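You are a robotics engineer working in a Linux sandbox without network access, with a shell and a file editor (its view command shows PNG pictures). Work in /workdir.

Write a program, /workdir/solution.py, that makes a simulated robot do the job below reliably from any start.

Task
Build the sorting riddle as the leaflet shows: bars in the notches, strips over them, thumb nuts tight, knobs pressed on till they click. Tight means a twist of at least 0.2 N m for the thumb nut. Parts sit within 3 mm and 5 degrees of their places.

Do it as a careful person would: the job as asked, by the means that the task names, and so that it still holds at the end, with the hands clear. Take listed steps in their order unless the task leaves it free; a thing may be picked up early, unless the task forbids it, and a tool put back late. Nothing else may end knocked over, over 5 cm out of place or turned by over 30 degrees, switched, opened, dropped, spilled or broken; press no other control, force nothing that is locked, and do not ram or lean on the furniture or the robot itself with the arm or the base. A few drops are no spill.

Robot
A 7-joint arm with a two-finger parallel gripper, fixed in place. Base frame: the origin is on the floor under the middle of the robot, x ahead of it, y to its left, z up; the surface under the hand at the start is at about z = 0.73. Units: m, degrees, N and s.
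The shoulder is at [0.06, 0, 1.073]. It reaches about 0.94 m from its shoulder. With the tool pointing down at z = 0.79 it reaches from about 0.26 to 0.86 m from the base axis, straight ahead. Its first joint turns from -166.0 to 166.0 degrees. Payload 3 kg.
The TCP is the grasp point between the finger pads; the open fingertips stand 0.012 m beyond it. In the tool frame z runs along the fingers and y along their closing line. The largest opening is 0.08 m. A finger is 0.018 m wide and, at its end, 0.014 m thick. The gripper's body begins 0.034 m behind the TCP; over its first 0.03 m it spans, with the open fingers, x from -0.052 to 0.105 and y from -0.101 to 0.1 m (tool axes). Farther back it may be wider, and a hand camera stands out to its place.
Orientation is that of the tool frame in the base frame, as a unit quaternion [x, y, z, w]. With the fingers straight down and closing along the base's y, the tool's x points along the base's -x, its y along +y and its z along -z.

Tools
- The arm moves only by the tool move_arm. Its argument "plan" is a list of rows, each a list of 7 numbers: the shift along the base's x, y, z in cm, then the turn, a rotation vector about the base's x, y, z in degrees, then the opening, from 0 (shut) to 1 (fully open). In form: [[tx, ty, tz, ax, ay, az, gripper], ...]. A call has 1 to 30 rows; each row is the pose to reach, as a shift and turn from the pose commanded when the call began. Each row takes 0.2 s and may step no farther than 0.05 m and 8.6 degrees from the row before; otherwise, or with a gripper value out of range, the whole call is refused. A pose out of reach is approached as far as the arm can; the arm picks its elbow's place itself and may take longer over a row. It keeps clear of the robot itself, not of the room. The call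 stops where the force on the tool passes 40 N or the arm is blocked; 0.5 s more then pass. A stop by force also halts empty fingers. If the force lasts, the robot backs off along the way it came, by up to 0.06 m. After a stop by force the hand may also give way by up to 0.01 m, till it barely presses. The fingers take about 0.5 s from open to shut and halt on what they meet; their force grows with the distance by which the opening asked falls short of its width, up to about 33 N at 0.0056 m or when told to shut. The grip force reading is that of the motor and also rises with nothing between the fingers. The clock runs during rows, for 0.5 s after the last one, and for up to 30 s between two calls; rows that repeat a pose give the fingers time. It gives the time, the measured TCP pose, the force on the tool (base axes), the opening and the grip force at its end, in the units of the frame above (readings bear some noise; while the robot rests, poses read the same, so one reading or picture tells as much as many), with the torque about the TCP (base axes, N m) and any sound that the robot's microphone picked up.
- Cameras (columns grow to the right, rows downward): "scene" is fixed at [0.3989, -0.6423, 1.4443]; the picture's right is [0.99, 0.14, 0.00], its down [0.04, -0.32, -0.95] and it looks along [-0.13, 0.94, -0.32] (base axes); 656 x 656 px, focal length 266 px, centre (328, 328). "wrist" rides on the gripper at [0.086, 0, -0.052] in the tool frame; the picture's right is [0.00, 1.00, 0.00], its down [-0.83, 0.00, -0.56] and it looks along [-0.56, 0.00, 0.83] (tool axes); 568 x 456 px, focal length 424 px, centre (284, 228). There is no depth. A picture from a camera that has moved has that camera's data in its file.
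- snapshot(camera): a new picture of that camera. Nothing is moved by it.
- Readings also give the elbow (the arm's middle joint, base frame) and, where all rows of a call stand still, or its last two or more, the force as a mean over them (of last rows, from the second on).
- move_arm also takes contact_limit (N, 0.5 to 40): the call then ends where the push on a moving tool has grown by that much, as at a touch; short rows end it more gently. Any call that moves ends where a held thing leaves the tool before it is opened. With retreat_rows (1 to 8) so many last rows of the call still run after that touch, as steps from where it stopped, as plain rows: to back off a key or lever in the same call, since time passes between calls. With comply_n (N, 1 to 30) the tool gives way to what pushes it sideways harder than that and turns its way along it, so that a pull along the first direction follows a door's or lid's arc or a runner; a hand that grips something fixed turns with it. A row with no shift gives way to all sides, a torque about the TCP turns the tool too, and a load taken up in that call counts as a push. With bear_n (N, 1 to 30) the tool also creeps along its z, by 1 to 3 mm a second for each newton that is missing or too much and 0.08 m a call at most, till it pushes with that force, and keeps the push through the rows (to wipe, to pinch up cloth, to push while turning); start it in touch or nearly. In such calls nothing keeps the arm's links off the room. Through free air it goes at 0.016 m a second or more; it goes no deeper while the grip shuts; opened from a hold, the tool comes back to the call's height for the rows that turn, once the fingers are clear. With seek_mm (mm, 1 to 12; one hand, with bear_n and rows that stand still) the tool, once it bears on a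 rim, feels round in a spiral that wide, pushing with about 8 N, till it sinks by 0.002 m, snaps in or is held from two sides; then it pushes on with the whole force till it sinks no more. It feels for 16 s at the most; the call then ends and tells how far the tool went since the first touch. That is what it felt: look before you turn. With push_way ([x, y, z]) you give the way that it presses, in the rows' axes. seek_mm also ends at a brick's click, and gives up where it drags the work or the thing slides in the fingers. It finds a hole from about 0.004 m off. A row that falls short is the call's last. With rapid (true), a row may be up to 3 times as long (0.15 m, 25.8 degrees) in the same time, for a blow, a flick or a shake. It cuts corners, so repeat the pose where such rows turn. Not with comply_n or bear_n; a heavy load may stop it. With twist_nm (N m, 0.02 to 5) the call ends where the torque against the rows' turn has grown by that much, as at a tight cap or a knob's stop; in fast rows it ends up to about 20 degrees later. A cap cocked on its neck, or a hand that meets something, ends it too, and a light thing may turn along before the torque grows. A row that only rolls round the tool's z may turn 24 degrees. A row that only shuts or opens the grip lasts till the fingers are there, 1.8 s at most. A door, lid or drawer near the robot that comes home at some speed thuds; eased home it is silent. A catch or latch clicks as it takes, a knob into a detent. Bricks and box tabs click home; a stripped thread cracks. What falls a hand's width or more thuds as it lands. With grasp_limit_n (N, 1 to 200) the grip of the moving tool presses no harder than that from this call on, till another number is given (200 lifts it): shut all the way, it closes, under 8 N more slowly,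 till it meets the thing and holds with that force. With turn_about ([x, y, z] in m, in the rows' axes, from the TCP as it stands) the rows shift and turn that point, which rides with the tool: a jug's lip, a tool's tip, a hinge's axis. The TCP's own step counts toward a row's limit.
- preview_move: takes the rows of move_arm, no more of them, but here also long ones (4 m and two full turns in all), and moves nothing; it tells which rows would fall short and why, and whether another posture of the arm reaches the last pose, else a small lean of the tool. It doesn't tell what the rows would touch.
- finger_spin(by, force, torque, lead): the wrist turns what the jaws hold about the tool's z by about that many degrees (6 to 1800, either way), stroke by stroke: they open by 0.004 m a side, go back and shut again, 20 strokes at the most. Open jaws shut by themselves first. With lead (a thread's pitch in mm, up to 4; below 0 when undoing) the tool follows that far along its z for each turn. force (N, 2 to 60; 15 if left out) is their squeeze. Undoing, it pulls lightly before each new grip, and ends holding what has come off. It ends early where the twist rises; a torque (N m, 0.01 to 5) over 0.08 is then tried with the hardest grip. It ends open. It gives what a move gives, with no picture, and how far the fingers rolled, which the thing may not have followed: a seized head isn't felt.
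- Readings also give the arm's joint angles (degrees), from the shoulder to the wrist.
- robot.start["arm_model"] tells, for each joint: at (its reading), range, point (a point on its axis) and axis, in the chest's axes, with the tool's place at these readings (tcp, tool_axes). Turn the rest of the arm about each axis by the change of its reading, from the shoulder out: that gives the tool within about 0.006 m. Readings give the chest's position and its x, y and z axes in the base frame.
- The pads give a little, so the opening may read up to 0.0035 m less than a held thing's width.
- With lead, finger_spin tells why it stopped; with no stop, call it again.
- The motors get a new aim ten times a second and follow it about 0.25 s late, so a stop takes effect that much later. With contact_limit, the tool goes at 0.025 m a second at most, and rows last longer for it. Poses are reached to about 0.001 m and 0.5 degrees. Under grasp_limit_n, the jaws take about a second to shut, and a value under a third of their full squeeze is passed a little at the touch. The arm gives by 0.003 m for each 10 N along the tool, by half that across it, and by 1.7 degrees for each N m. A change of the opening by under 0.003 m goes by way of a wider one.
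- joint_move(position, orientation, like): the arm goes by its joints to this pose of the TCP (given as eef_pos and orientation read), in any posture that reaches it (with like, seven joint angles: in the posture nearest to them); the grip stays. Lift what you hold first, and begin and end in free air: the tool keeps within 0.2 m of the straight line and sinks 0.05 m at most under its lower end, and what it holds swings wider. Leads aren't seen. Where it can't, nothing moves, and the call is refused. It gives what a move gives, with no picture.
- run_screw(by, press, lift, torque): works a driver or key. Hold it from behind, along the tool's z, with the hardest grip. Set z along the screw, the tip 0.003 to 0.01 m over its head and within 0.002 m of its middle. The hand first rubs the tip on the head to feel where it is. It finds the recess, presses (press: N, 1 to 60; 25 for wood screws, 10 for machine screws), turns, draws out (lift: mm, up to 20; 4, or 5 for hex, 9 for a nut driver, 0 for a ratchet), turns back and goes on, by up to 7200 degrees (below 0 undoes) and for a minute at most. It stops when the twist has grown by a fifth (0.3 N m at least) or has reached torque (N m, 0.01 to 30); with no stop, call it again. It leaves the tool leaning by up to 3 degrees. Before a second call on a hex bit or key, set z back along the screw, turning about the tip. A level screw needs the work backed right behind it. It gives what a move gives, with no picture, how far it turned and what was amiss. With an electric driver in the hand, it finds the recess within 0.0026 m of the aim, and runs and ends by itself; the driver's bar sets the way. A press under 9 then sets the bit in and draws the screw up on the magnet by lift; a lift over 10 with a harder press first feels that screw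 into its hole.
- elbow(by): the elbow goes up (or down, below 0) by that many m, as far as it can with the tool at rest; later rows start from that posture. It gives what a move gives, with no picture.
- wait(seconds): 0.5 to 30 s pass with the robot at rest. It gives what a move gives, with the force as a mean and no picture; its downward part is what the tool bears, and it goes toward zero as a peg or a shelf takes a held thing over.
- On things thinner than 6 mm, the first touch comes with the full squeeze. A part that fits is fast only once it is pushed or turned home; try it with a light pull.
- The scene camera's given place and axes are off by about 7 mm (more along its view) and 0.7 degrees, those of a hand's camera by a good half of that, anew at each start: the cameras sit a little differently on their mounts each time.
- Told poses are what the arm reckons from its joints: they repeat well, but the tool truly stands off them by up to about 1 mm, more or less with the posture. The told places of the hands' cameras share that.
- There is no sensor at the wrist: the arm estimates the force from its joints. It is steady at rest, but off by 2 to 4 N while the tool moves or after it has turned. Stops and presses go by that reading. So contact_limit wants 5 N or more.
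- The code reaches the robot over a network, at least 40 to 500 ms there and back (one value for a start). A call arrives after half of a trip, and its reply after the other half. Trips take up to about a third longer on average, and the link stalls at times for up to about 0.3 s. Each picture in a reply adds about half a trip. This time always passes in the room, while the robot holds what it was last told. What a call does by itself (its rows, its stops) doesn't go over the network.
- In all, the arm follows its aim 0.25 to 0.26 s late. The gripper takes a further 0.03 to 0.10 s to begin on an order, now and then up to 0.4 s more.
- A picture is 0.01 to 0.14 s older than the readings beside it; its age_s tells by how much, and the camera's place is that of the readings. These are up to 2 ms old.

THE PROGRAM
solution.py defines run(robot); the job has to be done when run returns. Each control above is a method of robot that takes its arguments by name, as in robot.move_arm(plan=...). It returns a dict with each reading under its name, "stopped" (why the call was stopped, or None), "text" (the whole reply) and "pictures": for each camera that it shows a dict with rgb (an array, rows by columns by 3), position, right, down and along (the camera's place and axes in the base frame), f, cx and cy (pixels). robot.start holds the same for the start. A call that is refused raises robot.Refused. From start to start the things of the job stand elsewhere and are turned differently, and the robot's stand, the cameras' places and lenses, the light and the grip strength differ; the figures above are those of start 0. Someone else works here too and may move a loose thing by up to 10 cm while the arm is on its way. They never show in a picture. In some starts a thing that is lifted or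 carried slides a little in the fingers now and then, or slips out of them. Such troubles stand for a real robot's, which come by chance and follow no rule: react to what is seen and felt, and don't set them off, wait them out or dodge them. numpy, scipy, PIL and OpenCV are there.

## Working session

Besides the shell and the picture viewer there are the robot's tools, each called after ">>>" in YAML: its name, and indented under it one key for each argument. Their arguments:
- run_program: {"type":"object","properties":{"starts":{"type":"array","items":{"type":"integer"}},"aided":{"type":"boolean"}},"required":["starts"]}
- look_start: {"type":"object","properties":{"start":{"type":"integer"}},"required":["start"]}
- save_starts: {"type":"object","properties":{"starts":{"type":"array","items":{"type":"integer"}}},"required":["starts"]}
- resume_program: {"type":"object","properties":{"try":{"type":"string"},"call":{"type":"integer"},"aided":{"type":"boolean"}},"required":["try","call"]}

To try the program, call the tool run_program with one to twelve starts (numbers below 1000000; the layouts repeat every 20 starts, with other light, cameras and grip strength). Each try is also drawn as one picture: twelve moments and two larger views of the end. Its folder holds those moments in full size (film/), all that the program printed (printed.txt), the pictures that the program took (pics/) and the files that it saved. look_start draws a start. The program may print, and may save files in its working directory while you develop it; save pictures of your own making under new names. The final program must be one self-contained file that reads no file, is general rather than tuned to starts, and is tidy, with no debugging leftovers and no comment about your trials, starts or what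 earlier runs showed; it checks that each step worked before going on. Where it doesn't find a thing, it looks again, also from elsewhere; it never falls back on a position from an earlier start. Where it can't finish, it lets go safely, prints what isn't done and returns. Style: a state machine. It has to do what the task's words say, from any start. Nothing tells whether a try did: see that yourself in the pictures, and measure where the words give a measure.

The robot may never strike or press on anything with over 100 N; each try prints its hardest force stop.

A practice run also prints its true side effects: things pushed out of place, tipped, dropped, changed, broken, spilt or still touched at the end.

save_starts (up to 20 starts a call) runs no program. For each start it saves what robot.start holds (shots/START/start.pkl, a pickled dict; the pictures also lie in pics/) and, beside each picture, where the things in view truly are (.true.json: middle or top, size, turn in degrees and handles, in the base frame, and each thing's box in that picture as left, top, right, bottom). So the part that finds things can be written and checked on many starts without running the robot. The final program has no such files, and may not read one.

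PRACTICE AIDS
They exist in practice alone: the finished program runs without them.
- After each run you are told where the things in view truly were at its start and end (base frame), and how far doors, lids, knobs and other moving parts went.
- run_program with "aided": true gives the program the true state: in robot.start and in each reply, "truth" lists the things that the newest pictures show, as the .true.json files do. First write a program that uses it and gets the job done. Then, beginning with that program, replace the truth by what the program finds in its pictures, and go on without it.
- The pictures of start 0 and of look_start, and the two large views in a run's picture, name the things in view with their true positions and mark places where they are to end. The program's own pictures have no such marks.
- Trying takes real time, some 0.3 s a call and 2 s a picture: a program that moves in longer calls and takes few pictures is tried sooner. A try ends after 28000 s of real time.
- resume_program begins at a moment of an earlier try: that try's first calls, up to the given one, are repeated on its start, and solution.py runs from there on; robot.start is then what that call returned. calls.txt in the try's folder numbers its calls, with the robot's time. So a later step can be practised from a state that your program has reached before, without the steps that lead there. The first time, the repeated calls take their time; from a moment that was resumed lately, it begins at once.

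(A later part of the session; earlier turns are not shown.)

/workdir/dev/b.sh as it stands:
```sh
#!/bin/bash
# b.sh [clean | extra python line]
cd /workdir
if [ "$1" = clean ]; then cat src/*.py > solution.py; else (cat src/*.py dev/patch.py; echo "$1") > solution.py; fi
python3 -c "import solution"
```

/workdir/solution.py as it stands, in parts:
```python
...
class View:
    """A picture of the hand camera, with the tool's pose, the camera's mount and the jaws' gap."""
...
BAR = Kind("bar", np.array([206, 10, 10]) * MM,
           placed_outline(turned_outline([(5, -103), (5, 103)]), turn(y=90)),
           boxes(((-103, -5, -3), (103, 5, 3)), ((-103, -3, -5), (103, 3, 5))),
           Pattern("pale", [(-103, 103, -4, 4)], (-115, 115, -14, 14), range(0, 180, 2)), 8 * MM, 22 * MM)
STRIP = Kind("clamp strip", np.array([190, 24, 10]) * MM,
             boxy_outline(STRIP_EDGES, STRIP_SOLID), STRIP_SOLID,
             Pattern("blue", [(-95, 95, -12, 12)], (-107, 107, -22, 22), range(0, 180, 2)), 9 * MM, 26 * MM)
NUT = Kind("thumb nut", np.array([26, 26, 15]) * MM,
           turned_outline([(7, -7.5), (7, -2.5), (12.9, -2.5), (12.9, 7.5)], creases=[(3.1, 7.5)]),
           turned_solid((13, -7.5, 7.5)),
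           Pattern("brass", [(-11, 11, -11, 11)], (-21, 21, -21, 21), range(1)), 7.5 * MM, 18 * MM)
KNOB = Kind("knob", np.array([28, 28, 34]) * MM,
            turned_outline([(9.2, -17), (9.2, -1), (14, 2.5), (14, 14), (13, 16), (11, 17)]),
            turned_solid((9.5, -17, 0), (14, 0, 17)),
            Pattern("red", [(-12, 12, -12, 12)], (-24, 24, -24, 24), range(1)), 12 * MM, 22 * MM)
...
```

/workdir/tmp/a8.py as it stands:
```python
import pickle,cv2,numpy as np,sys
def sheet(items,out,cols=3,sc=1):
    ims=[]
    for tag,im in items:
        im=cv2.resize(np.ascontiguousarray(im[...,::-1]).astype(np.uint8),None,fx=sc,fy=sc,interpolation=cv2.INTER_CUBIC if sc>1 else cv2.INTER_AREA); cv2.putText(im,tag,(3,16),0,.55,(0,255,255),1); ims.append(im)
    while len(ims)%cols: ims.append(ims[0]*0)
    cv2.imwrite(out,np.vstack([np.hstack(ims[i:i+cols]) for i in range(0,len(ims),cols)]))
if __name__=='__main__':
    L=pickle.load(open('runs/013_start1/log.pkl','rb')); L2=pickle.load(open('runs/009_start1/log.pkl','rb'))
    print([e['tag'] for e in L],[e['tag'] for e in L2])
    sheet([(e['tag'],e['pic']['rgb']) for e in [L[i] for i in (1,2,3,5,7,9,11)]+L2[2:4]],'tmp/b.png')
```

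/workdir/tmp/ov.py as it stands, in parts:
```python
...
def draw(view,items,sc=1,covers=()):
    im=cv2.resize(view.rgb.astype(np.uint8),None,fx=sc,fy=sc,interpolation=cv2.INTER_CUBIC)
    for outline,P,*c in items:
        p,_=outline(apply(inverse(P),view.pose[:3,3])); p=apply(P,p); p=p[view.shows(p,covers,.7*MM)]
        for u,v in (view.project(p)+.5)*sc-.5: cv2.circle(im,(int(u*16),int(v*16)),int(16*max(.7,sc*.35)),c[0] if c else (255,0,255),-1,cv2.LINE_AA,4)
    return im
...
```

```bash
cd /workdir && cat src/80_job.py
```

```text
# ---------------------------------------------------------------- the job

STROKE_ROW = 22.5           # the roll of the wrist in one row of a stroke
THREAD_PITCH = 1 * MM
THREAD_LENGTH = 6.2 * MM    # from where a nut's thread takes to where it is seated


class Job:
    """A state machine: each state is a method that returns the next state."""

    MOST_TROUBLES = 8       # for any one seat

    def __init__(self, robot):
        self.arm = Arm(robot)
        self.eyes = Eyes(self.arm)
        self.bench = Bench()
        self.planner = Planner(self.arm, self.bench)
        self.seats = riddle_seats()
        self.table_views = []
        self.seat = None        # the seat being worked on
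        self.part = None        # the part being worked with
        self.held = None        # its pose in the tool's axes, while it is in the fingers
        self.around = None      # its turn in the seat
        self.troubles = {}
        self.unchecked = False

    def run(self):
        state = self.survey
        try:
            while state is not None:
                try:
                    state = state()
                except (Trouble, self.arm.robot.Refused) as trouble:
                    state = self.note(trouble)
            print("The riddle is built.")
        except GiveUp as reason:
            self.let_go()
            print(f"Gave up: {reason}. Not done: {', '.join(seat.name for seat in self.open_seats())}.")

    def note(self, trouble):
        print(f"{self.seat.name if self.seat else 'survey'}: {trouble}")
        self.troubles[self.seat] = self.troubles.get(self.seat, 0) + 1
        if self.troubles[self.seat] > self.MOST_TROUBLES:
            raise GiveUp(trouble)
        return self.recover

    def open_seats(self):
        filled = [part.seat for part in self.bench.parts]
        return [seat for seat in self.seats if seat not in filled]

    # ---- states: getting to know the table

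    def survey(self):
        self.table_views = self.sweep(again=bool(self.troubles))
        self.eyes.learn_table_colour(self.table_views)
        found = self.eyes.sightings(self.table_views, FRAME_PATTERN, TABLE_Z + FRAME_TOP, least=0.45)
        if not found:
            raise Trouble("the frame is not to be seen")
        self.bench.frame = raised(found[0], -FRAME_TOP)
        self.find_leaflet(self.table_views)
        return self.calibrate

    def calibrate(self):
        middle = apply(self.bench.frame, [0, 0, FRAME_TOP])
        views = self.look_round(middle, (-80, 10, 100, 180), 0.26)
        near = [view for view in self.table_views if view.shows(middle[None], (), 0.01)[0]]
        self.bench.frame, share = self.eyes.calibrate(views + near, self.bench.frame)
        if len(views) < 3 or share < 0.6:
            raise Trouble("the pictures of the frame do not agree")
        self.table_views += views
        for view in self.table_views:
            view.mount = self.eyes.mount
        self.find_leaflet(self.table_views)
        return self.take_stock

    def take_stock(self):
        for kind in (BAR, STRIP, NUT, KNOB):
            count = sum(seat.kind is kind for seat in self.seats)
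            height = self.bench.level + kind.size[2] / 2 + (REST_HEIGHT if kind is BAR else 0)
            self.bench.parts += [Part(kind, found) for found in self.spot(kind, self.table_views, height, count)]
        bars = [part.pose for part in self.bench.loose(BAR)]
        if bars:
            x, y, _ = np.mean([bar[:3, 3] for bar in bars], axis=0)
            self.bench.rest = shift(x, y, self.bench.level) @ turn(z=heading(bars[0][:, 0]))
        return self.choose

    # ---- states: fitting one part

    def choose(self):
        waiting = self.open_seats()
        if self.unchecked and (not waiting or waiting[0].kind is not self.seat.kind):
            return self.inspect
        if not waiting:
            return None
        self.seat, self.part = waiting[0], None
        return self.pick if self.bench.loose(self.seat.kind) else self.search

    def pick(self):
        grip = self.planner.grip(self.bench.loose(self.seat.kind))
        if grip is None:
            raise Trouble("no grip is in reach and clear")
        self.part = part = grip.part
        planned = grip.tool
        self.arm.opening = grip.jaws
        self.travel(raised(planned, 0.03))
        part.pose, share = refine([self.eyes.look()], part.kind.outline, part.pose, self.lying_spread(part.kind),
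                                  (16, 7, 3, 2), self.bench.solids(but=part))
        if share < 0.45:
            raise Trouble("the part is not where it was")
        if distance(grip.tool, planned) > 4 * MM:
            return self.pick
        self.arm.move(raised(grip.tool, 0.02))
        if self.arm.move(grip.tool, step=0.005, contact_limit=7) and distance(self.arm.tcp, grip.tool) > 2 * MM:
            self.planner.failed_poses.append(grip.tool)
            raise Trouble("the fingers met something on the way down")
        self.held = inverse(self.arm.tcp) @ part.pose @ grip.around
        self.held[1, 3] = 0
        self.arm.grip(0)
        self.check_hold()
        return self.carry if part.kind.long or tilt(DOWN @ self.held) < 5 else self.park

    def park(self):
        """Sets the part down in a free place, to be taken again with a plain grip."""
        for place in self.planner.free_places(self.part):
            tool = place @ inverse(self.held)
            if self.is_bare_table(place) and np.isfinite(self.planner.strain(tool, self.release_gap(), self.part)):
                break
        else:
            raise GiveUp("there is no free place to set the part down")
        self.travel(raised(tool, 0.012))
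        self.gauge_hold(self.eyes.look())
        tool = place @ inverse(self.held)
        self.arm.move(raised(tool, 0.008))
        self.arm.move(raised(tool, -0.004), step=0.002, contact_limit=5)
        self.release()
        self.part.pose = place
        return self.choose

    def carry(self):
        self.around = self.planner.turn_at_seat(self.seat, self.part, self.held)
        if self.around is None:
            return self.park
        self.travel(self.over_seat(self.seat.kind.hover))
        return self.line_up

    def line_up(self):
        """Measures the held part and the frame in one picture, and brings the one over the other."""
        for _ in range(3):
            view = self.eyes.look()
            self.gauge_hold(view)
            self.gauge_frame([view])
            offset, rotation = difference(self.arm.tcp, self.over_seat(self.seat.kind.hover))
            if np.linalg.norm(offset) < 2.5 * MM and np.linalg.norm(rotation) < 1.2:
                break
            self.arm.move(raised(self.arm.aim, max(offset[2], 0) + 0.003))
            self.arm.move(self.over_seat(self.seat.kind.hover))
        self.arm.settle(self.over_seat(self.seat.kind.hover - 4 * MM))
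        self.check_hold()
        return {BAR.name: self.lay_bar, STRIP.name: self.lay_strip,
                NUT.name: self.start_nut, KNOB.name: self.press_knob}[self.seat.kind.name]

    def lay_bar(self):
        """The fingers come to rest on the neighbours, and the bar drops into its notches from there."""
        if self.lower(2 * MM) > 13 * MM:
            raise Trouble("the bar met something above its notches")
        self.release()
        return self.check_seat

    def lay_strip(self):
        if self.lower(-2 * MM) > 2.5 * MM:
            raise Trouble("the strip did not go down over the studs")
        self.release()
        return self.check_seat

    def start_nut(self):
        self.thread_on(THREAD_LENGTH + 1.5 * MM)
        axis = pose((self.arm.tcp @ self.held)[:3, 3])
        start = self.arm.aim
        self.arm.follow([raised(axis @ turn(z=-angle) @ inverse(axis) @ start, -THREAD_PITCH * angle / 360)
                         for angle in np.arange(7.5, 91, 7.5)])
        self.check_hold()
        self.part.pose, self.part.seat, self.held = axis, self.seat, None
        return self.tighten

    def tighten(self):
        """Runs the nut down stroke by stroke, till the hardest grip slips on it."""
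        nut, jaws = self.part, self.release_gap()
        seated = (self.bench.frame @ nut.seat.place)[2, 3]
        to_go = 360 * min(nut.pose[2, 3] - seated, THREAD_LENGTH) / THREAD_PITCH
        middle = shift(*nut.pose[:2, 3], seated + NUT.depth) @ turn(z=heading(self.arm.aim[:, 0]) + 180) @ DOWN
        back, on = self.planner.stroke_range(raised(middle, THREAD_LENGTH), jaws, nut)
        rows = np.arange(-back, min(on, 10 - back) + 1) * STROKE_ROW
        if len(rows) < 5:
            raise GiveUp("there is no room to turn the nut")

        def at(angle, left):
            return raised(middle, 0.5 * MM + THREAD_PITCH * max(left, 0) / 360) @ turn(z=angle)

        def stroke(begin, angles):
            """Opens, rolls back to the first of the angles, shuts and turns through the others."""
            returns = np.linspace(begin, angles[0], int(np.ceil(abs(begin - angles[0]) / STROKE_ROW - 0.01)) + 1)
            path = ([at(angle, to_go) for angle in (*returns, angles[0])]
                    + [at(angle, to_go - angle + angles[0]) for angle in angles])
            stopped = self.arm.follow(path, [jaws] * (len(returns) + 1) + [0] * len(angles))
            if stopped or not self.grips(NUT):
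                raise Trouble(f"the nut could not be turned ({stopped or 'the fingers missed it'})")

        def slips(angles):
            """Pads that slip ride up on the nut's corners; a nut that still turns cannot part them."""
            gaps = [self.arm.gap]
            for angle in angles:
                self.arm.follow([at(angle, 0)])
                gaps.append(self.arm.gap)
            return (gaps - np.minimum.accumulate(gaps)).max() > 0.9 * MM

        self.arm.grip(jaws)
        self.arm.move(at(0, to_go))
        angle = 0
        while to_go > -1500:
            stroke(angle, rows)
            angle, to_go = rows[-1], to_go - (rows[-1] - rows[0])
            if to_go < 0:
                stroke(angle, [angle - 3 * STROKE_ROW])
                if slips(np.linspace(angle - 3 * STROKE_ROW, angle, 8)[1:]):
                    nut.pose = shift(*nut.pose[:2, 3], seated)
                    self.release()
                    return self.check_seat
        raise Trouble("the nut does not come tight")

    def press_knob(self):
        self.arm.heard = ""
        self.thread_on(6 * MM)
        for force in (14, 26):
            if "snap" not in self.arm.heard and "click" not in self.arm.heard:
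                self.arm.move(raised(self.arm.aim, -0.012), step=0.001, contact_limit=force)
        if "snap" not in self.arm.heard and "click" not in self.arm.heard:
            raise Trouble("the knob did not click")
        self.release()
        return self.check_seat

    def check_seat(self):
        self.part.seat, self.unchecked = self.seat, True
        if not self.sits_right(self.part, [self.eyes.look()]):
            return self.inspect
        return self.choose

    def inspect(self):
        """Measures all fitted parts from two sides."""
        views = self.look_round(apply(self.bench.frame, [0, 0, FRAME_TOP]), (90, 0), 0.27)
        self.gauge_frame(views)
        for part in self.bench.parts:
            if part.seat and not self.sits_right(part, views):
                self.seat, self.part, part.seat = part.seat, part, None
                raise Trouble("it does not sit in its place")
        self.unchecked = False
        return self.choose

    # ---- states: when something went wrong

    def recover(self):
        if self.seat is None:
            self.bench.parts = []
            return self.survey
        if self.held is not None and self.grips(self.part.kind):
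            self.arm.move(raised(self.arm.aim, 0.02))
            return self.carry if self.troubles[self.seat] % 3 else self.park
        if self.held is not None:
            self.part.pose = self.arm.tcp @ self.held
        self.release()
        return self.search

    def search(self):
        """Looks for the part round where it last was, then all over the table."""
        kind = self.seat.kind
        if self.part in self.bench.parts:
            self.bench.parts.remove(self.part)
        lookouts = [lambda: self.sweep(), lambda: self.sweep(again=True)]
        if self.part is not None:
            point = np.append(self.part.pose[:2, 3], self.bench.level)
            lookouts.insert(0, lambda: self.look_round(point, (90, 0), 0.33))
        for lookout in lookouts:
            views = lookout()
            for rise in (0, REST_HEIGHT, FRAME_TOP):
                for found in self.spot(kind, views, self.bench.level + kind.size[2] / 2 + rise, 9):
                    if all(distance(found, part.pose) > 0.012 for part in self.bench.parts if part.kind is kind):
                        self.bench.parts.append(Part(kind, found))
                        return self.choose
        raise GiveUp(f"no {kind.name} is to be found")

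    # ---- moving

    def travel(self, target):
        path = self.planner.route(target, self.part, self.held)
        if path is None:
            self.planner.failed_poses.append(target)
            raise Trouble("there is no clear path")
        stopped = self.arm.follow(path)
        if self.held is not None:
            self.check_hold()
        if stopped or distance(self.arm.tcp, target) > 4 * MM:
            self.planner.failed_poses.append(target)
            raise Trouble(f"the arm did not get there ({stopped or 'out of reach'})")

    def over_seat(self, height):
        return raised(self.bench.frame @ self.seat.place @ self.around @ inverse(self.held), height)

    def height_over_seat(self):
        return self.arm.tcp[2, 3] - self.over_seat(0)[2, 3]

    def lower(self, height):
        """Lowers the held part straight towards its seat till it touches. Returns how high it ends."""
        self.arm.move(raised(self.arm.aim, height - self.height_over_seat()), step=0.002, contact_limit=5)
        self.check_hold()
        return self.height_over_seat()

    def thread_on(self, height):
        """Lowers the held part over its stud or peg, to below a height."""
        if self.lower(-1 * MM) > height:
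            self.arm.seek()
            self.check_hold()
        if self.height_over_seat() > height:
            raise Trouble("the hole did not find its pin")

    def grips(self, kind):
        return -3.5 * MM < self.arm.gap - kind.size[1] < 3 * MM

    def check_hold(self):
        if not self.grips(self.part.kind):
            raise Trouble("the part is not in the fingers")

    def release_gap(self):
        return self.seat.kind.size[1] + 8 * MM

    def release(self):
        """Opens the fingers and lifts them off the part."""
        self.arm.grip(max(self.release_gap(), self.arm.gap))
        if self.held is not None and self.grips(self.part.kind):
            self.part.pose = self.arm.tcp @ self.held
        self.held = None
        self.arm.move(raised(self.arm.aim, 0.035))

    def let_go(self):
        """Sets down whatever is held, and lifts the hand clear."""
        try:
            if self.held is not None and self.grips(self.part.kind):
                self.park()
        except (Trouble, GiveUp):
            self.arm.move(raised(self.arm.aim, -0.15), step=0.005, contact_limit=6)
        if self.seat is not None:
            self.release()

    # ---- looking

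    def sweep(self, again=False):
        """Pictures of all the table in reach; the second time, from other places."""
        azimuths = np.arange(-55, 96, 25) + 12 * again
        if self.arm.polar(self.arm.aim)[0] > azimuths.mean():
            azimuths = azimuths[::-1]
        views = []
        for azimuth in azimuths:
            self.travel(self.arm.from_polar(azimuth, 0.56 if again else 0.53, 1.17, lean_y=12 if again else 21))
            views.append(self.eyes.look())
        return views

    def look_round(self, point, spins, away):
        """Pictures of a point from several sides."""
        if abs(self.arm.spin(self.arm.aim) - spins[0]) > abs(self.arm.spin(self.arm.aim) - spins[-1]):
            spins = spins[::-1]
        views = []
        for spin in spins:
            options = (self.planner.viewpoint(point, spin + aside, self.eyes.mount, away)
                       for aside in (0, -30, 30, -60, -120))
            tool = next((tool for tool in options if tool is not None), None)
            if tool is not None:
                self.travel(tool)
                views.append(self.eyes.look())
        if not views:
            raise Trouble("there is no place to look from")
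        return views

    def find_leaflet(self, views):
        for found in self.eyes.sightings(views, LEAFLET_PATTERN, self.bench.level, count=6, least=0.2):
            aside, ahead, _ = apply(inverse(found), self.bench.frame[:3, 3])
            if abs(aside) < 0.35 and -0.4 < ahead < -0.1:
                board = found @ LEAFLET_LEAN
                self.bench.leaflet, _ = refine(views, lambda eye: LEAFLET_EDGES, board, (15, 4, 7, 1, 1, 1.5),
                                               (14, 7, 3), [(self.bench.frame, FRAME_SOLID)])
                return
        raise Trouble("the leaflet is not to be seen")

    def lying_spread(self, kind):
        return (3, 3, 0.4, 0.2, 0.2, 2 * kind.long)

    def spot(self, kind, views, height, count):
        """The poses of parts of a kind that lie with their middles at a height."""
        covers = self.bench.fixtures()[:2]
        found = []
        for guess in self.eyes.sightings(views, kind.pattern, height, covers, count + 2, least=0.2):
            fitted, share = refine(views, kind.outline, guess, self.lying_spread(kind), (6, 3, 2), covers)
            if share > 0.5 and all(distance(fitted, other) > 0.008 for other in found):
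                found.append(fitted)
        return found[:count]

    def is_bare_table(self, place):
        y, x = np.mgrid[-30:31:10, -30:31:10] * MM
        x = x * (1 + self.part.kind.size[0] / 0.06 * self.part.kind.long)
        points = apply(place, np.dstack([x, y, np.full_like(x, -self.part.kind.size[2] / 2)]))
        return self.eyes.evidence(self.table_views, "table", points).min() > 0

    def gauge_hold(self, view):
        """Measures how the part sits in the fingers: as it did, or slid."""
        self.check_hold()
        kind, expected = self.part.kind, view.tool @ self.held
        turns = (0, 0.3, 0.5) if kind.long else (0.3, 0.3, 0)
        found, share = refine([view], kind.outline, expected, (1, 0.6, 0.3, *turns), (8, 4, 2))
        if share < 0.8:
            rough, _ = refine([self.eyes.silhouette(view, kind.pattern.colour)], kind.outline, expected,
                              (6, 0.6, 4, turns[0], 6, turns[2]), (45, 25, 12))
            slid, slid_share = refine([view], kind.outline, rough, (2, 0.6, 2, turns[0], 3, turns[2]), (8, 4, 2))
            if slid_share > share + 0.1:
                found, share = slid, slid_share
        if share > 0.35:
            self.held = inverse(view.tool) @ found
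        self.part.pose = view.tool @ self.held

    def gauge_frame(self, views):
        """Measures the frame anew: it has some play in its battens, and the arm's errors vary."""
        covers = [(part.pose, part.kind.solid) for part in self.bench.parts]
        frame, share = refine(views, frame_outline, self.bench.frame, (0.8, 0.8, 0.2, 0, 0, 0.2), (7, 3, 2), covers)
        if share > 0.4:
            self.bench.frame = frame

    def sits_right(self, part, views):
        place = self.bench.frame @ part.seat.place
        part.pose = place
        found, share = refine(views, part.kind.outline, place, (1.5, 1.5, 1.5, 1 - part.kind.long, 1, part.kind.long),
                              (8, 4, 2), self.bench.solids(but=part))
        ends = np.array([[-0.5, 0, 0], [0.5, 0, 0]]) * part.kind.size
        return share > 0.5 and np.linalg.norm(apply(found, ends) - apply(place, ends), axis=1).max() < 2.5 * MM


def run(robot):
    Job(robot).run()
```

```bash
cd /workdir && dev/b.sh && echo ok
```

```text
ok
```

>>> run_program:
  starts: [1,3,16]

```text
start 1: the program ran to its end; ended at 256 s after 188 calls; force stops 0; side effects: none; picture: runs/019_start1/film.png
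truly, at the start (base frame, m): aluminium bar middle [0.501, 0.175, 0.753], turned 0.0 degrees; aluminium bar middle [0.534, 0.178, 0.753], turned 0.0 degrees; aluminium bar middle [0.568, 0.182, 0.753], turned 0.0 degrees; aluminium bar middle [0.602, 0.185, 0.753], turned 0.0 degrees; aluminium bar middle [0.636, 0.189, 0.753], turned 0.0 degrees; aluminium bar middle [0.67, 0.192, 0.753], turned 0.0 degrees; aluminium bar middle [0.704, 0.196, 0.753], turned 0.0 degrees; clamp strip middle [0.405, -0.078, 0.735], turned 69.0 degrees; clamp strip middle [0.489, -0.528, 0.735], turned 38.0 degrees; thumb nut middle [0.768, -0.271, 0.737], turned 20.0 degrees; thumb nut middle [0.789, -0.331, 0.737], turned 106.0 degrees; thumb nut middle [0.479, -0.246, 0.737], turned 22.0 degrees; thumb nut middle [0.453, -0.412, 0.737], turned 3.0 degrees; red knob middle [0.742, -0.431, 0.747], turned -162.0 degrees; red knob middle [0.567, -0.289, 0.747], turned -118.0 degrees; riddle frame middle [0.618, -0.12, 0.757], turned -90.0 degrees
truly, at the end (base frame, m): aluminium bar middle [0.681, -0.122, 0.766], turned -86.0 degrees; aluminium bar middle [0.69, -0.13, 0.771], turned 0.0 degrees; aluminium bar middle [0.429, -0.198, 0.735], turned -107.0 degrees; clamp strip middle [0.405, -0.078, 0.735], turned 69.0 degrees; clamp strip middle [0.489, -0.528, 0.735], turned 38.0 degrees; thumb nut middle [0.768, -0.271, 0.737], turned 20.0 degrees; thumb nut middle [0.789, -0.331, 0.737], turned 106.0 degrees; thumb nut middle [0.479, -0.246, 0.737], turned 22.0 degrees; thumb nut middle [0.453, -0.412, 0.737], turned 3.0 degrees; red knob middle [0.742, -0.431, 0.747], turned -162.0 degrees; red knob middle [0.567, -0.289, 0.747], turned -118.0 degrees; riddle frame middle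 [0.619, -0.12, 0.757], turned -90.0 degrees
bar 1: it does not sit in its place
bar 1: the bar met something above its notches
bar 1: it does not sit in its place
bar 1: the bar met something above its notches
bar 1: the bar met something above its notches
bar 1: the bar met something above its notches
bar 1: the bar met something above its notches
bar 1: the bar met something above its notches
bar 1: the bar met something above its notches
Gave up: the bar met something above its notches. Not done: bar 1, bar 2, bar 3, bar 4, bar 5, bar 6, bar 7, clamp strip 1, clamp strip 2, thumb nut 1, thumb nut 2, thumb nut 3, thumb nut 4, knob 1, knob 2.
real 164 s

start 3: the program ran to its end; ended at 274 s after 178 calls; force stops 0; side effects: none; picture: runs/019_start3/film.png
truly, at the start (base frame, m): aluminium bar middle [0.208, 0.482, 0.753], turned 0.0 degrees; aluminium bar middle [0.216, 0.515, 0.753], turned 0.0 degrees; aluminium bar middle [0.225, 0.548, 0.753], turned 0.0 degrees; aluminium bar middle [0.234, 0.58, 0.753], turned 0.0 degrees; aluminium bar middle [0.242, 0.613, 0.753], turned 0.0 degrees; aluminium bar middle [0.251, 0.646, 0.753], turned 0.0 degrees; aluminium bar middle [0.26, 0.679, 0.753], turned 0.0 degrees; clamp strip middle [0.588, 0.324, 0.735], turned 43.0 degrees; clamp strip middle [0.712, 0.202, 0.735], turned -49.0 degrees; thumb nut middle [0.707, 0.297, 0.737], turned 61.0 degrees; thumb nut middle [0.732, 0.432, 0.737], turned -147.0 degrees; thumb nut middle [0.68, 0.445, 0.737], turned 151.0 degrees; thumb nut middle [0.498, 0.099, 0.737], turned -147.0 degrees; red knob middle [0.646, 0.509, 0.747], turned 75.0 degrees; red knob middle [0.46, 0.184, 0.747], turned 66.0 degrees; bar rest middle [0.234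, 0.58, 0.741], turned -15.0 degrees
truly, at the end (base frame, m): aluminium bar middle [0.531, 0.5, 0.766], turned -45.0 degrees; aluminium bar middle [0.382, 0.327, 0.735], turned 44.0 degrees; aluminium bar middle [0.225, 0.548, 0.753], turned -103.0 degrees; aluminium bar middle [0.234, 0.58, 0.753], turned -103.0 degrees; aluminium bar middle [0.242, 0.613, 0.753], turned -103.0 degrees; aluminium bar middle [0.251, 0.646, 0.753], turned -103.0 degrees; aluminium bar middle [0.26, 0.679, 0.753], turned -103.0 degrees; clamp strip middle [0.588, 0.324, 0.735], turned 43.0 degrees; clamp strip middle [0.712, 0.202, 0.735], turned -49.0 degrees; thumb nut middle [0.707, 0.297, 0.737], turned 61.0 degrees; thumb nut middle [0.732, 0.432, 0.737], turned -147.0 degrees; thumb nut middle [0.68, 0.445, 0.737], turned 151.0 degrees; red knob middle [0.646, 0.509, 0.747], turned 75.0 degrees; riddle frame middle [0.487, 0.459, 0.757], turned -45.0 degrees; bar rest middle [0.234, 0.58, 0.741], turned -15.0 degrees
bar 1: it does not sit in its place
bar 1: the bar met something above its notches
bar 1: the bar met something above its notches
bar 1: the bar met something above its notches
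bar 1: the bar met something above its notches
bar 1: the bar met something above its notches
bar 1: the bar met something above its notches
bar 1: the bar met something above its notches
bar 1: the bar met something above its notches
Gave up: the bar met something above its notches. Not done: bar 1, bar 2, bar 3, bar 4, bar 5, bar 6, bar 7, clamp strip 1, clamp strip 2, thumb nut 1, thumb nut 2, thumb nut 3, thumb nut 4, knob 1, knob 2.
real 169 s

start 16: the program ran to its end; ended at 152 s after 94 calls; force stops 0; side effects: none; picture: runs/019_start16/film.png
truly, at the start (base frame, m): aluminium bar middle [0.087, 0.586, 0.753], turned 0.0 degrees; aluminium bar middle [0.095, 0.619, 0.753], turned 0.0 degrees; aluminium bar middle [0.102, 0.652, 0.753], turned 0.0 degrees; aluminium bar middle [0.109, 0.685, 0.753], turned 0.0 degrees; aluminium bar middle [0.116, 0.718, 0.753], turned 0.0 degrees; aluminium bar middle [0.124, 0.752, 0.753], turned 0.0 degrees; aluminium bar middle [0.131, 0.785, 0.753], turned 0.0 degrees; clamp strip middle [0.247, 0.407, 0.735], turned 164.0 degrees; clamp strip middle [0.402, 0.336, 0.735], turned -148.0 degrees; thumb nut middle [0.626, 0.427, 0.737], turned -143.0 degrees; thumb nut middle [0.728, 0.247, 0.737], turned -90.0 degrees; thumb nut middle [0.565, 0.291, 0.737], turned -47.0 degrees; thumb nut middle [0.744, 0.463, 0.737], turned -91.0 degrees; red knob middle [0.613, 0.269, 0.747], turned -4.0 degrees; red knob middle [0.488, 0.326, 0.747], turned 21.0 degrees; bar rest middle [0.109, 0.685, 0.741], turned -12.0 degrees
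truly, at the end (base frame, m): aluminium bar middle [0.425, 0.606, 0.766], turned -44.0 degrees; aluminium bar middle [0.424, 0.607, 0.775], turned -40.0 degrees; aluminium bar middle [0.102, 0.652, 0.753], turned -100.0 degrees; aluminium bar middle [0.109, 0.685, 0.753], turned -100.0 degrees; aluminium bar middle [0.116, 0.718, 0.753], turned -100.0 degrees; aluminium bar middle [0.124, 0.752, 0.753], turned -100.0 degrees; aluminium bar middle [0.131, 0.785, 0.753], turned -100.0 degrees; clamp strip middle [0.247, 0.407, 0.735], turned 164.0 degrees; clamp strip middle [0.402, 0.336, 0.735], turned -148.0 degrees; thumb nut middle [0.626, 0.427, 0.737], turned -143.0 degrees; thumb nut middle [0.728, 0.247, 0.737], turned -90.0 degrees; thumb nut middle [0.565, 0.291, 0.737], turned -47.0 degrees; thumb nut middle [0.744, 0.463, 0.737], turned -91.0 degrees; red knob middle [0.613, 0.269, 0.747], turned -4.0 degrees; red knob middle [0.488, 0.326, 0.747], turned 21.0 degrees; riddle frame middle [0.38, 0.565, 0.757], turned -45.0 degrees
bar 1: it does not sit in its place
bar 1: the bar met something above its notches
bar 1: the bar met something above its notches
Gave up: there is no free place to set the part down. Not done: bar 1, bar 2, bar 3, bar 4, bar 5, bar 6, bar 7, clamp strip 1, clamp strip 2, thumb nut 1, thumb nut 2, thumb nut 3, thumb nut 4, knob 1, knob 2.
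real 99 s
```

```bash
cd /workdir && for s in 1 3 16; do echo == $s; grep -A28 -m1 ' pick' runs/019_start$s/trace.txt; done
```

```text
== 1
   58 pick bar 1 t51
   79    fit bar v11 n1 [ 0.59  1.7  -0.01] [ 0.   -0.02  0.82] 0.97
   83    held [-37.01   0.     7.71] [ 0.01  0.13 -0.05] gap 0.0087 25.8 polar [17.44  0.46  0.76  0.16 -0.04 78.47] stretch 0.391 [1.3, 26.3, 12.2, 140.9, -21.5, 14.3, -62.7]
   83 carry bar 1 t59
   87 line_up bar 1 t61
   88    fit bar v12 n1 [ 0.69  0.47 -0.1 ] [-0.   -0.09 -0.01] 0.89
   88    fit frame v12 n1 [-0.03  0.25 -0.11] [0.   0.   0.03] 0.97
   89 lay_bar bar 1 t63
   91    stop stopped in row 7: the force on the tool changed by as much as was aske [] [ 677.4 -157.9  778. ] F [-0.9  0.7 -0.3] gap 0.0087
   91    lowered to 10.1 F [-0.9  0.7 -0.3]
   93 check_seat bar 1 t65
   94    fit bar v13 n1 [-0.94 -0.99  4.84] [0.   1.55 0.09] 1.00
   94 inspect bar 1 t66
  103    fit frame v15 n2 [-0.09 -1.05 -0.07] [0.   0.   0.08] 0.97
  103    fit bar v15 n2 [-2.91 -1.35  2.08] [0.   0.58 0.73] 0.70
  103 !! bar 1: it does not sit in its place
  103 recover bar 1 t70
  105 search bar 1 t70
  113    fit bar v17 n2 [-0.01 -1.26  0.01] [ 0.    0.   -0.18] 0.42
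  113    fit bar v17 n2 [-0.58 -1.33  0.01] [ 0.    0.08 -0.52] 0.53
  113    fit bar v17 n2 [0. 0. 0.] [0. 0. 0.] 0.00
  113    fit bar v17 n2 [0. 0. 0.] [0. 0. 0.] 0.00
  113    fit bar v17 n2 [-3.21  1.88 -0.03] [ 0.    0.03 -1.94] 0.20
  113    fit bar v17 n2 [-0.29 -2.36 -0.01] [ 0.   -0.01  1.78] 0.00
  113    fit bar v17 n2 [0. 0. 0.] [0. 0. 0.] 0.00
  113    fit bar v17 n2 [-1.17 -1.78  0.64] [-0.    0.03  0.24] 0.29
  113 pick bar 1 t74
  120    fit bar v18 n1 [-0.24  1.98 -0.02] [ 0.   -0.03  0.75] 0.85
  123    held [-37.35   0.     7.89] [-0.01 -0.04  0.38] gap 0.0087 25.7 polar [17.41  0.5   0.76 -0.16  0.04 78.11] stretch 0.425 [-2.9, 29.9, 16.5, 133.9, -26.3, 19.1, -59.1]
== 3
   62 pick bar 1 t49
   84    fit bar v11 n1 [ 2.28 -0.51 -0.04] [ 0.   -0.    0.77] 0.96
   88    held [-37.43   0.     8.38] [ 0.01 -0.13  0.17] gap 0.0089 26.8 polar [69.02  0.51  0.76 -0.11 -0.03 96.28] stretch 0.432 [60.1, 29.3, 7.2, 133.4, -11.8, 17.8, -87.8]
   88 carry bar 1 t57
   92 line_up bar 1 t60
   94    fit bar v12 n1 [ 0.61 -1.08  0.03] [-0.    0.08  0.06] 0.92
   94    fit frame v12 n1 [ 0.66 -1.05  0.23] [0.   0.   0.09] 0.91
   98 lay_bar bar 1 t63
  100    stop stopped in row 6: the force on the tool changed by as much as was aske [] [554.9 473.9 778.7] F [0.2 0.1 0.8] gap 0.0089
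  100    lowered to 10.9 F [0.2 0.1 0.8]
  103 check_seat bar 1 t66
  104    fit bar v13 n1 [ 0.04 -0.34  3.88] [ 0.    0.74 -0.21] 0.99
  104 inspect bar 1 t67
  114    fit frame v15 n2 [-0.57 -0.15 -0.07] [ 0.    0.   -0.02] 0.97
  114    fit bar v15 n2 [-1.85  0.23  4.94] [0.   2.21 0.11] 0.95
  114 !! bar 1: it does not sit in its place
  114 recover bar 1 t71
  117 search bar 1 t72
  125    fit bar v17 n2 [ 1.88 -3.06  0.42] [-0.   -0.09 -1.03] 0.41
  125    fit bar v17 n2 [-1.49 -4.54  1.01] [ 0.    0.18 -1.04] 0.23
  125    fit bar v17 n2 [0. 0. 0.] [0. 0. 0.] 0.00
  125    fit bar v17 n2 [0. 0. 0.] [0. 0. 0.] 0.00
  125    fit bar v17 n2 [-3.06  0.92 -0.09] [-0.   -0.04 -1.17] 0.65
  125    fit bar v17 n2 [0. 0. 0.] [0. 0. 0.] 0.00
  125    fit bar v17 n2 [0. 0. 0.] [0. 0. 0.] 0.00
  125    fit bar v17 n2 [0. 0. 0.] [0. 0. 0.] 0.00
  125    fit bar v17 n2 [0. 0. 0.] [0. 0. 0.] 0.00
  125 pick bar 1 t77
  133    fit bar v18 n1 [ 2.2  -0.45  0.01] [-0.    0.01  0.61] 0.92
== 16
   58 pick bar 1 t50
   79    fit bar v11 n1 [ 1.3   0.99 -0.07] [ 0.   -0.01  0.62] 0.97
   82    held [-36.42   0.     8.25] [ 0.01 -0.07  0.23] gap 0.0085 37.9 polar [83.97  0.58  0.76 -0.11  0.   83.4 ] stretch 0.505 [70.4, 37.3, 12.4, 117.6, -17.1, 26.8, -71.7]
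   82 carry bar 1 t57
   86 line_up bar 1 t60
   88    fit bar v12 n1 [ 0.73 -0.46  0.03] [-0.    0.03 -0.22] 0.94
   88    fit frame v12 n1 [ 0.53 -0.13  0.04] [0.   0.   0.03] 0.97
   91 lay_bar bar 1 t63
   93    stop stopped in row 7: the force on the tool changed by as much as was aske [] [449.5 581.  778.5] F [-0.3 -1.1  0.6] gap 0.0085
   93    lowered to 10.0 F [-0.3 -1.1  0.6]
   96 check_seat bar 1 t65
   97    fit bar v13 n1 [-0.83 -0.64  5.11] [0.   1.19 0.02] 1.00
   97 inspect bar 1 t66
  105    fit frame v15 n2 [ 0.   -0.12 -0.19] [ 0.    0.   -0.41] 0.98
  105    fit bar v15 n2 [-3.5  -1.05  0.17] [-0.   -0.03  0.62] 0.81
  105 !! bar 1: it does not sit in its place
  105 recover bar 1 t70
  108 search bar 1 t70
  115    fit bar v17 n2 [ 0.69 -1.55  0.05] [-0.   -0.04 -1.28] 0.27
  115    fit bar v17 n2 [ 1.28 -2.56 -0.34] [-0.    0.14  0.1 ] 0.60
  115    fit bar v17 n2 [ 2.4  -2.22  0.03] [ 0.   -0.03  0.54] 0.20
  115    fit bar v17 n2 [0. 0. 0.] [0. 0. 0.] 0.00
  115    fit bar v17 n2 [0. 0. 0.] [0. 0. 0.] 0.00
  115    fit bar v17 n2 [0. 0. 0.] [0. 0. 0.] 0.00
  115    fit bar v17 n2 [0. 0. 0.] [0. 0. 0.] 0.00
  115 pick bar 1 t75
  122    fit bar v18 n1 [ 1.65  1.32 -0.14] [ 0.   -0.01  0.67] 0.95
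  126    held [-36.82   0.     7.6 ] [-0.23 -0.03  0.17] gap 0.0088 37.9 polar [83.61  0.62  0.76  0.11  0.23 83.76] stretch 0.539 [68.3, 41.7, 14.9, 109.6, -19.1, 31.3, -71.2]
  126 carry bar 1 t79
```

```bash
cd /workdir && cat tmp/ov.py | head -60; cat tmp/tile.py; cat dev/e6.py | head -80; ls runs/019_start1
```

```text
import sys; sys.path[:0]=['/workdir','/workdir/tmp']
from solution import *
from a8 import sheet
def draw(view,items,sc=1,covers=()):
    im=cv2.resize(view.rgb.astype(np.uint8),None,fx=sc,fy=sc,interpolation=cv2.INTER_CUBIC)
    for outline,P,*c in items:
        p,_=outline(apply(inverse(P),view.pose[:3,3])); p=apply(P,p); p=p[view.shows(p,covers,.7*MM)]
        for u,v in (view.project(p)+.5)*sc-.5: cv2.circle(im,(int(u*16),int(v*16)),int(16*max(.7,sc*.35)),c[0] if c else (255,0,255),-1,cv2.LINE_AA,4)
    return im
class FakeArm: shoulder=np.array([.06,0,1.073])
import sys, numpy as np, cv2
# usage: tile.py out cols scale files...
out=sys.argv[1]; cols=int(sys.argv[2]); sc=float(sys.argv[3])
ims=[]
for f in sys.argv[4:]:
    crop=None
    if '@' in f:
        f,c=f.split('@'); crop=[int(x) for x in c.split(',')]
    im=cv2.imread(f)
    if crop: im=im[crop[1]:crop[3],crop[0]:crop[2]]
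    im=cv2.resize(im,None,fx=sc,fy=sc,interpolation=cv2.INTER_CUBIC if sc>1 else cv2.INTER_AREA)
    cv2.putText(im,f.split('/')[-1][:14],(3,14),0,0.45,(0,255,255),1)
    ims.append(im)
h=max(i.shape[0] for i in ims); w=max(i.shape[1] for i in ims)
ims=[np.pad(i,((0,h-i.shape[0]),(0,w-i.shape[1]),(0,0))) for i in ims]
while len(ims)%cols: ims.append(ims[0]*0)
cv2.imwrite(out,np.vstack([np.hstack(ims[i:i+cols]) for i in range(0,len(ims),cols)]))
def run(robot):
    M=NOMINAL_MOUNT@shift(.0033,-.00095,.0012)@turn(-.07,.33,-.17)
    F=shift(.6185,-.1197,.7305)@turn(z=-90)
    d=Dev(robot,M,F); a=d.arm; t0=time.time()
    def nut(x,y):
        T=[t for t in robot.snapshot(camera='wrist')['truth'] if t['name']=='thumb nut']
        t=min(T,key=lambda t:np.hypot(t['centre'][0]-x,t['centre'][1]-y)); return t['centre'],t['yaw'],t['tilt']
    x,y,yaw,sx,sy,pyaw=.453,-.412,0,-1,-1,90
    B=shift(x,y,.73)@turn(z=yaw); G=shift(0,0,.015)@DOWN
    a.opening=.55; d.travel(B@G@shift(z=-.04)); d.look('nut hover'); print(nut(x,y))
    a.move(B@G,contact_limit=8); a.grip(0); d.say('closed'); d.look('nut closed')
    S=pose(apply(F,[sx*STUD_X,sy*STUD_Y,STUD_TOP]))@turn(z=pyaw)@G
    d.travel(raised(S,.01),.84); d.look('nut over')
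    a.settle(raised(S,.004)); a.move(raised(S,-.006),step=.001,contact_limit=5); d.say('down'); d.look('nut down'); print(nut(*S[:2,3]))
    def stroke(angle,drop,**k):
        n=int(abs(angle)/22.5+.99); s=a.aim
        return a.follow([raised(s,-drop*i/n)@turn(z=angle*i/n) for i in range(1,n+1)],**k)
    a.ROWS_PER_CALL=7
    for i in range(17):
        r=stroke(150,.00042,twist_nm=0.25); d.say('stroke %d'%i); print('   ',nut(*S[:2,3]),a.reply['clock'],round(time.time()-t0))
        if r: break
        a.grip(.034); stroke(-150,0); a.grip(0)
    for i in range(8):
        stroke(4,0); d.say('more'); print('   ',nut(*S[:2,3]))
    a.grip(.04); a.move(raised(a.aim,.04)); d.look('nut done')
    d.save()
calls.txt
film
film.png
log.pkl
pics
printed.txt
solution.py
trace.txt
```

```bash
cd /workdir && cat > tmp/lv.py <<'EOF'
# usage: lv.py out run:idx[,idx..] ... [cols=..] [sc=..] [ov=1]
import sys,pickle; sys.path[:0]=['/workdir','/workdir/tmp']
from ov import *
import solution as S
K={k.name:k for k in (BAR,STRIP,NUT,KNOB)}
def load(run): return pickle.load(open('/workdir/runs/%s/log.pkl'%run,'rb'))
def view(e):
    rgb=cv2.imdecode(e['jpg'],1)
    return View(dict(rgb=rgb,f=e['f'],cx=284,cy=228),e['tcp'],e['mount'],e['gap'])
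if __name__=='__main__':
    o=dict(cols=3,sc=1,ov=0,crop=0); ims=[]
    for a in sys.argv[2:]:
        if '=' in a: k,v=a.split('='); o[k]=eval(v)
    for a in sys.argv[2:]:
        if '=' in a: continue
        run,idx=a.split(':'); L=load(run)
        for i in eval('['+idx+']'):
            e=L[i]; v=view(e); items=[]
            if o['ov']:
                n=L[min(i+1,len(L)-1)] if o['ov']==2 else e
                if n['frame'] is not None: items.append((frame_outline,n['frame'],(0,255,255)))
                items+=[(K[k].outline,P) for k,P,_,_ in n['parts']]
            im=draw(v,items,o['sc'])
            if o['crop']: c=[int(x*o['sc']) for x in o['crop']]; im=np.ascontiguousarray(im[c[1]:c[3],c[0]:c[2]])
            cv2.putText(im,'%s v%d %s'%(run,i,e['state']),(3,14),0,0.45,(255,255,0),1); ims.append(im)
    while len(ims)%o['cols']: ims.append(ims[0]*0)
    cv2.imwrite(sys.argv[1],np.vstack([np.hstack(ims[i:i+o['cols']]) for i in range(0,len(ims),o['cols'])])[...,::-1])
EOF
python3 tmp/lv.py tmp/o.png 019_start1:12,13,14 019_start3:12,13,15 019_start16:12,13,14; sed -n 1,60p runs/019_start1/calls.txt | cut -c1-150 | tail -32; ls runs/008_start1; sed -n '/^def run/,$p' runs/008_start1/solution.py
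```

```text
29 49.3 s snapshot
30 52.8 s move_arm
31 53.9 s wait
32 54.0 s snapshot
33 57.4 s move_arm
34 58.5 s wait
35 58.5 s snapshot
36 78.1 s move_arm
37 79.2 s wait
38 79.2 s snapshot
39 80.1 s move_arm
40 81.8 s move_arm
41 83.1 s move_arm
42 87.3 s move_arm
43 88.4 s wait
44 88.5 s snapshot
45 89.4 s move_arm
46 91.4 s move_arm
47 92.4 s move_arm
48 93.4 s move_arm
49 94.5 s wait
50 94.6 s snapshot
51 97.2 s move_arm
52 98.4 s wait
53 98.5 s snapshot
54 102.0 s move_arm
55 103.1 s wait
56 103.2 s snapshot
57 104.3 s move_arm
58 105.3 s move_arm
59 106.8 s move_arm
60 107.8 s wait
calls.txt
film
film.png
log.pkl
pics
printed.txt
solution.py
def run(robot):
    d=Dev(robot); a=d.arm
    F=shift(.618,-.12,.73)@turn(z=-90); d.frame=F
    views=[]
    for yaw,pitch in((0,10),(90,10),(-80,10),(170,10)):
        R=turn(z=yaw)@turn(y=pitch)@DOWN
        T=shift(.618,-.12,.765)@R@NOMINAL_MOUNT; T[:3,3]=[.618,-.12,.765]
        d.travel(T@shift(0,.02,-.24)@inverse(NOMINAL_MOUNT)); views.append(d.look('cal'))
    for outline,reaches in((frame_rim,(16,10,6)),(frame_outline,(3,2))):
        M=d.mount; t=time.time()
        x,sh=fit(views,outline,lambda x,v:inverse(v.carrier@M@shift(*x[:3])@turn(*x[3:6]))@F@shift(*x[6:9])@turn(z=x[9]),np.array([.003]*3+[.4]*3+[.01,.01,.001,1]),reaches)
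        d.mount=M@shift(*x[:3])@turn(*x[3:6]); F=F@shift(*x[6:9])@turn(z=x[9]); print(x,sh,time.time()-t)
        for v in views: v.mount=d.mount
    print(repr(d.mount),repr(F)); d.frame=F
    for k in range(7):
        B=shift(.602,.185,.753)@turn(z=96)@shift(0,(3-k)*.034,0)
        G=shift(-.031,0,.008)@DOWN
        G=shift(.031,0,.008)@DOWN
        d.travel(B@G@shift(z=-.04)); a.grip(.022); d.look('bar hover')
        a.move(B@G,contact_limit=8); a.grip(0); d.say('closed'); d.look('bar closed')
        S=F@shift(0,NOTCH_YS[k],.03)@turn(z=180)
        d.travel(raised(S@G,.025)); d.say('over'); d.look('bar over')
        a.settle(raised(S@G,.012)); a.move(raised(S@G,.004),step=.002,contact_limit=5); d.say('down'); d.look('bar down')
        a.grip(.018); d.say('open'); a.move(raised(a.aim,.03)); d.look('bar done')
    d.save()
```

View /workdir/tmp/o.png

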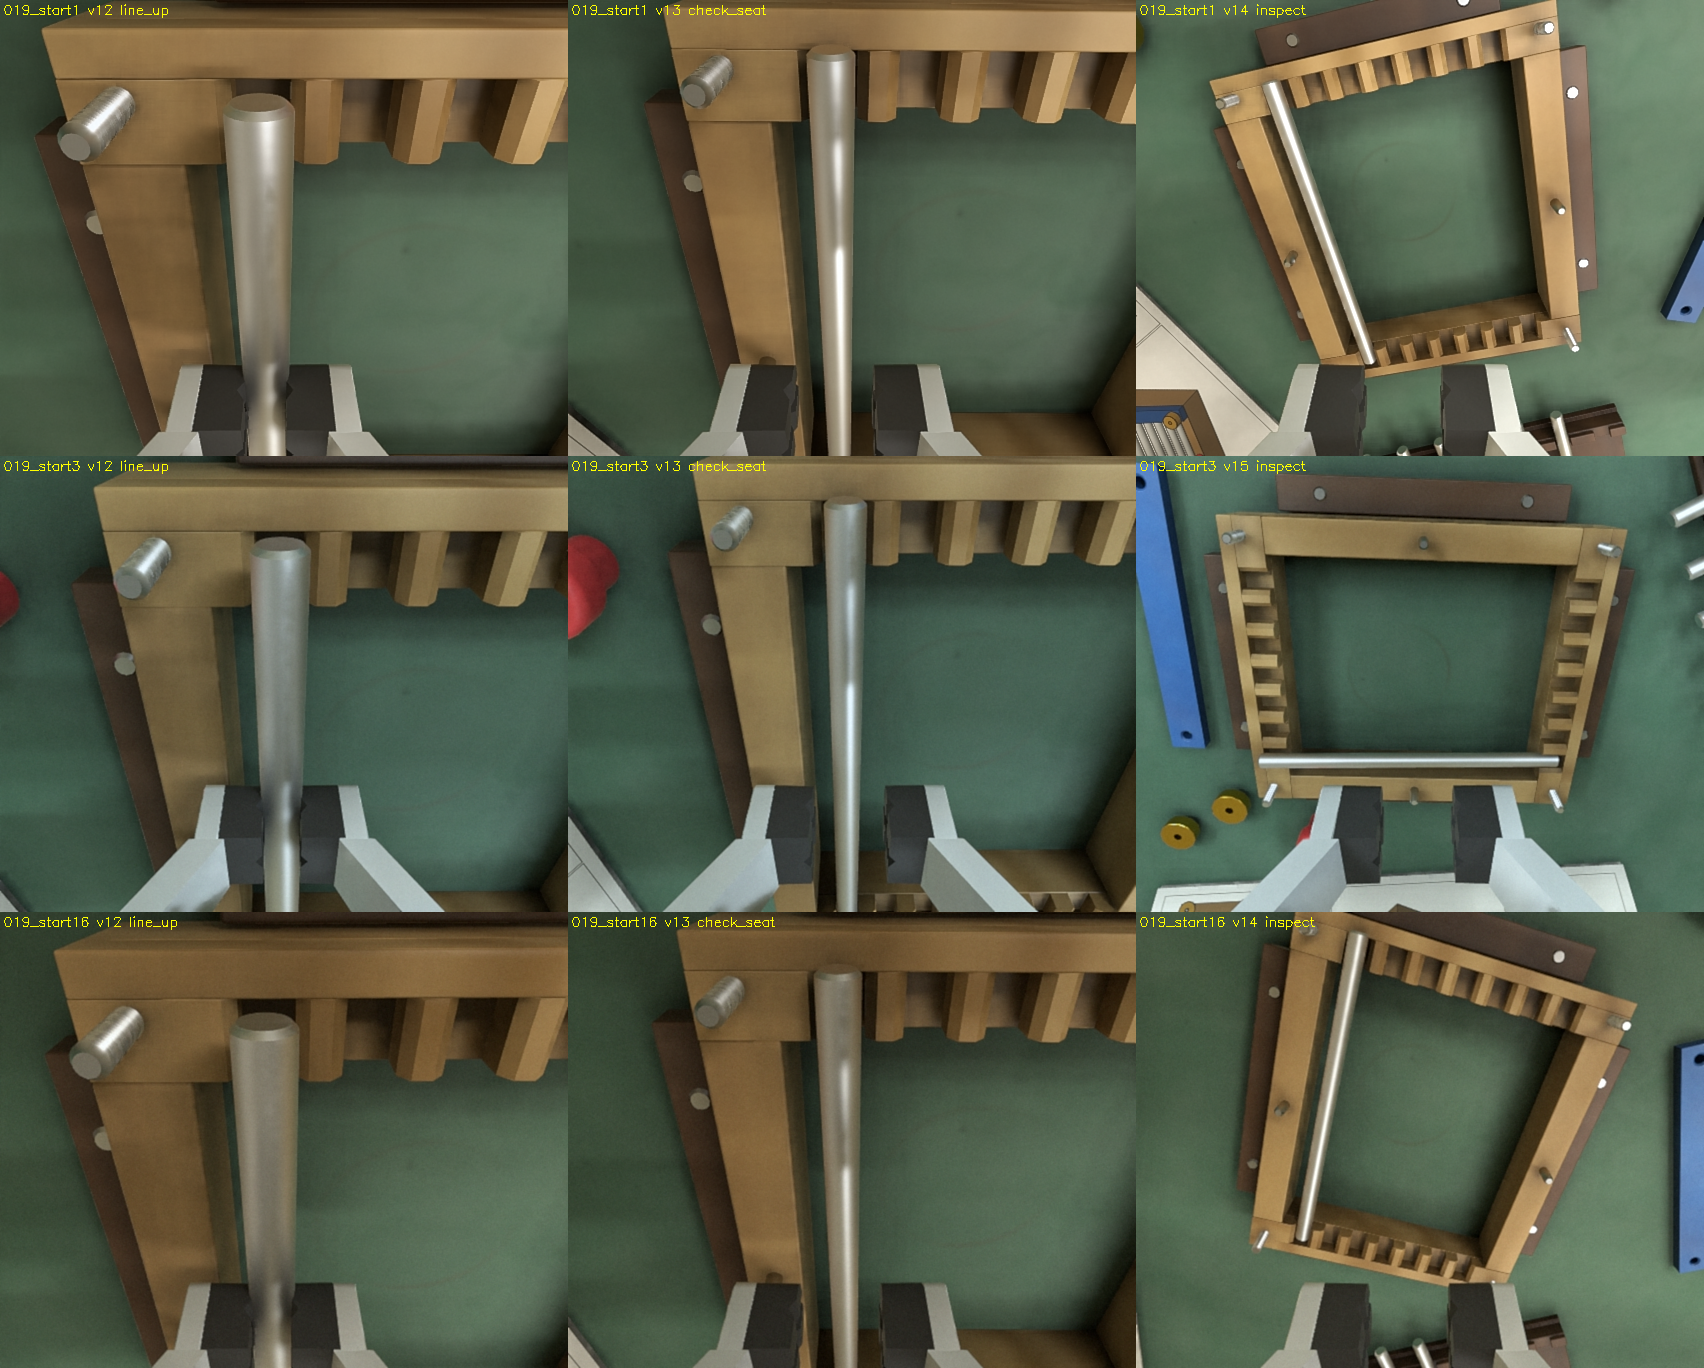

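```bash
cd /workdir && python3 tmp/lv.py tmp/o.png 019_start1:12,13 019_start3:12,13 019_start16:12,13 cols=2 sc=5 ov=2 'crop=(190,30,350,140)'
```

```text
(no output)
```

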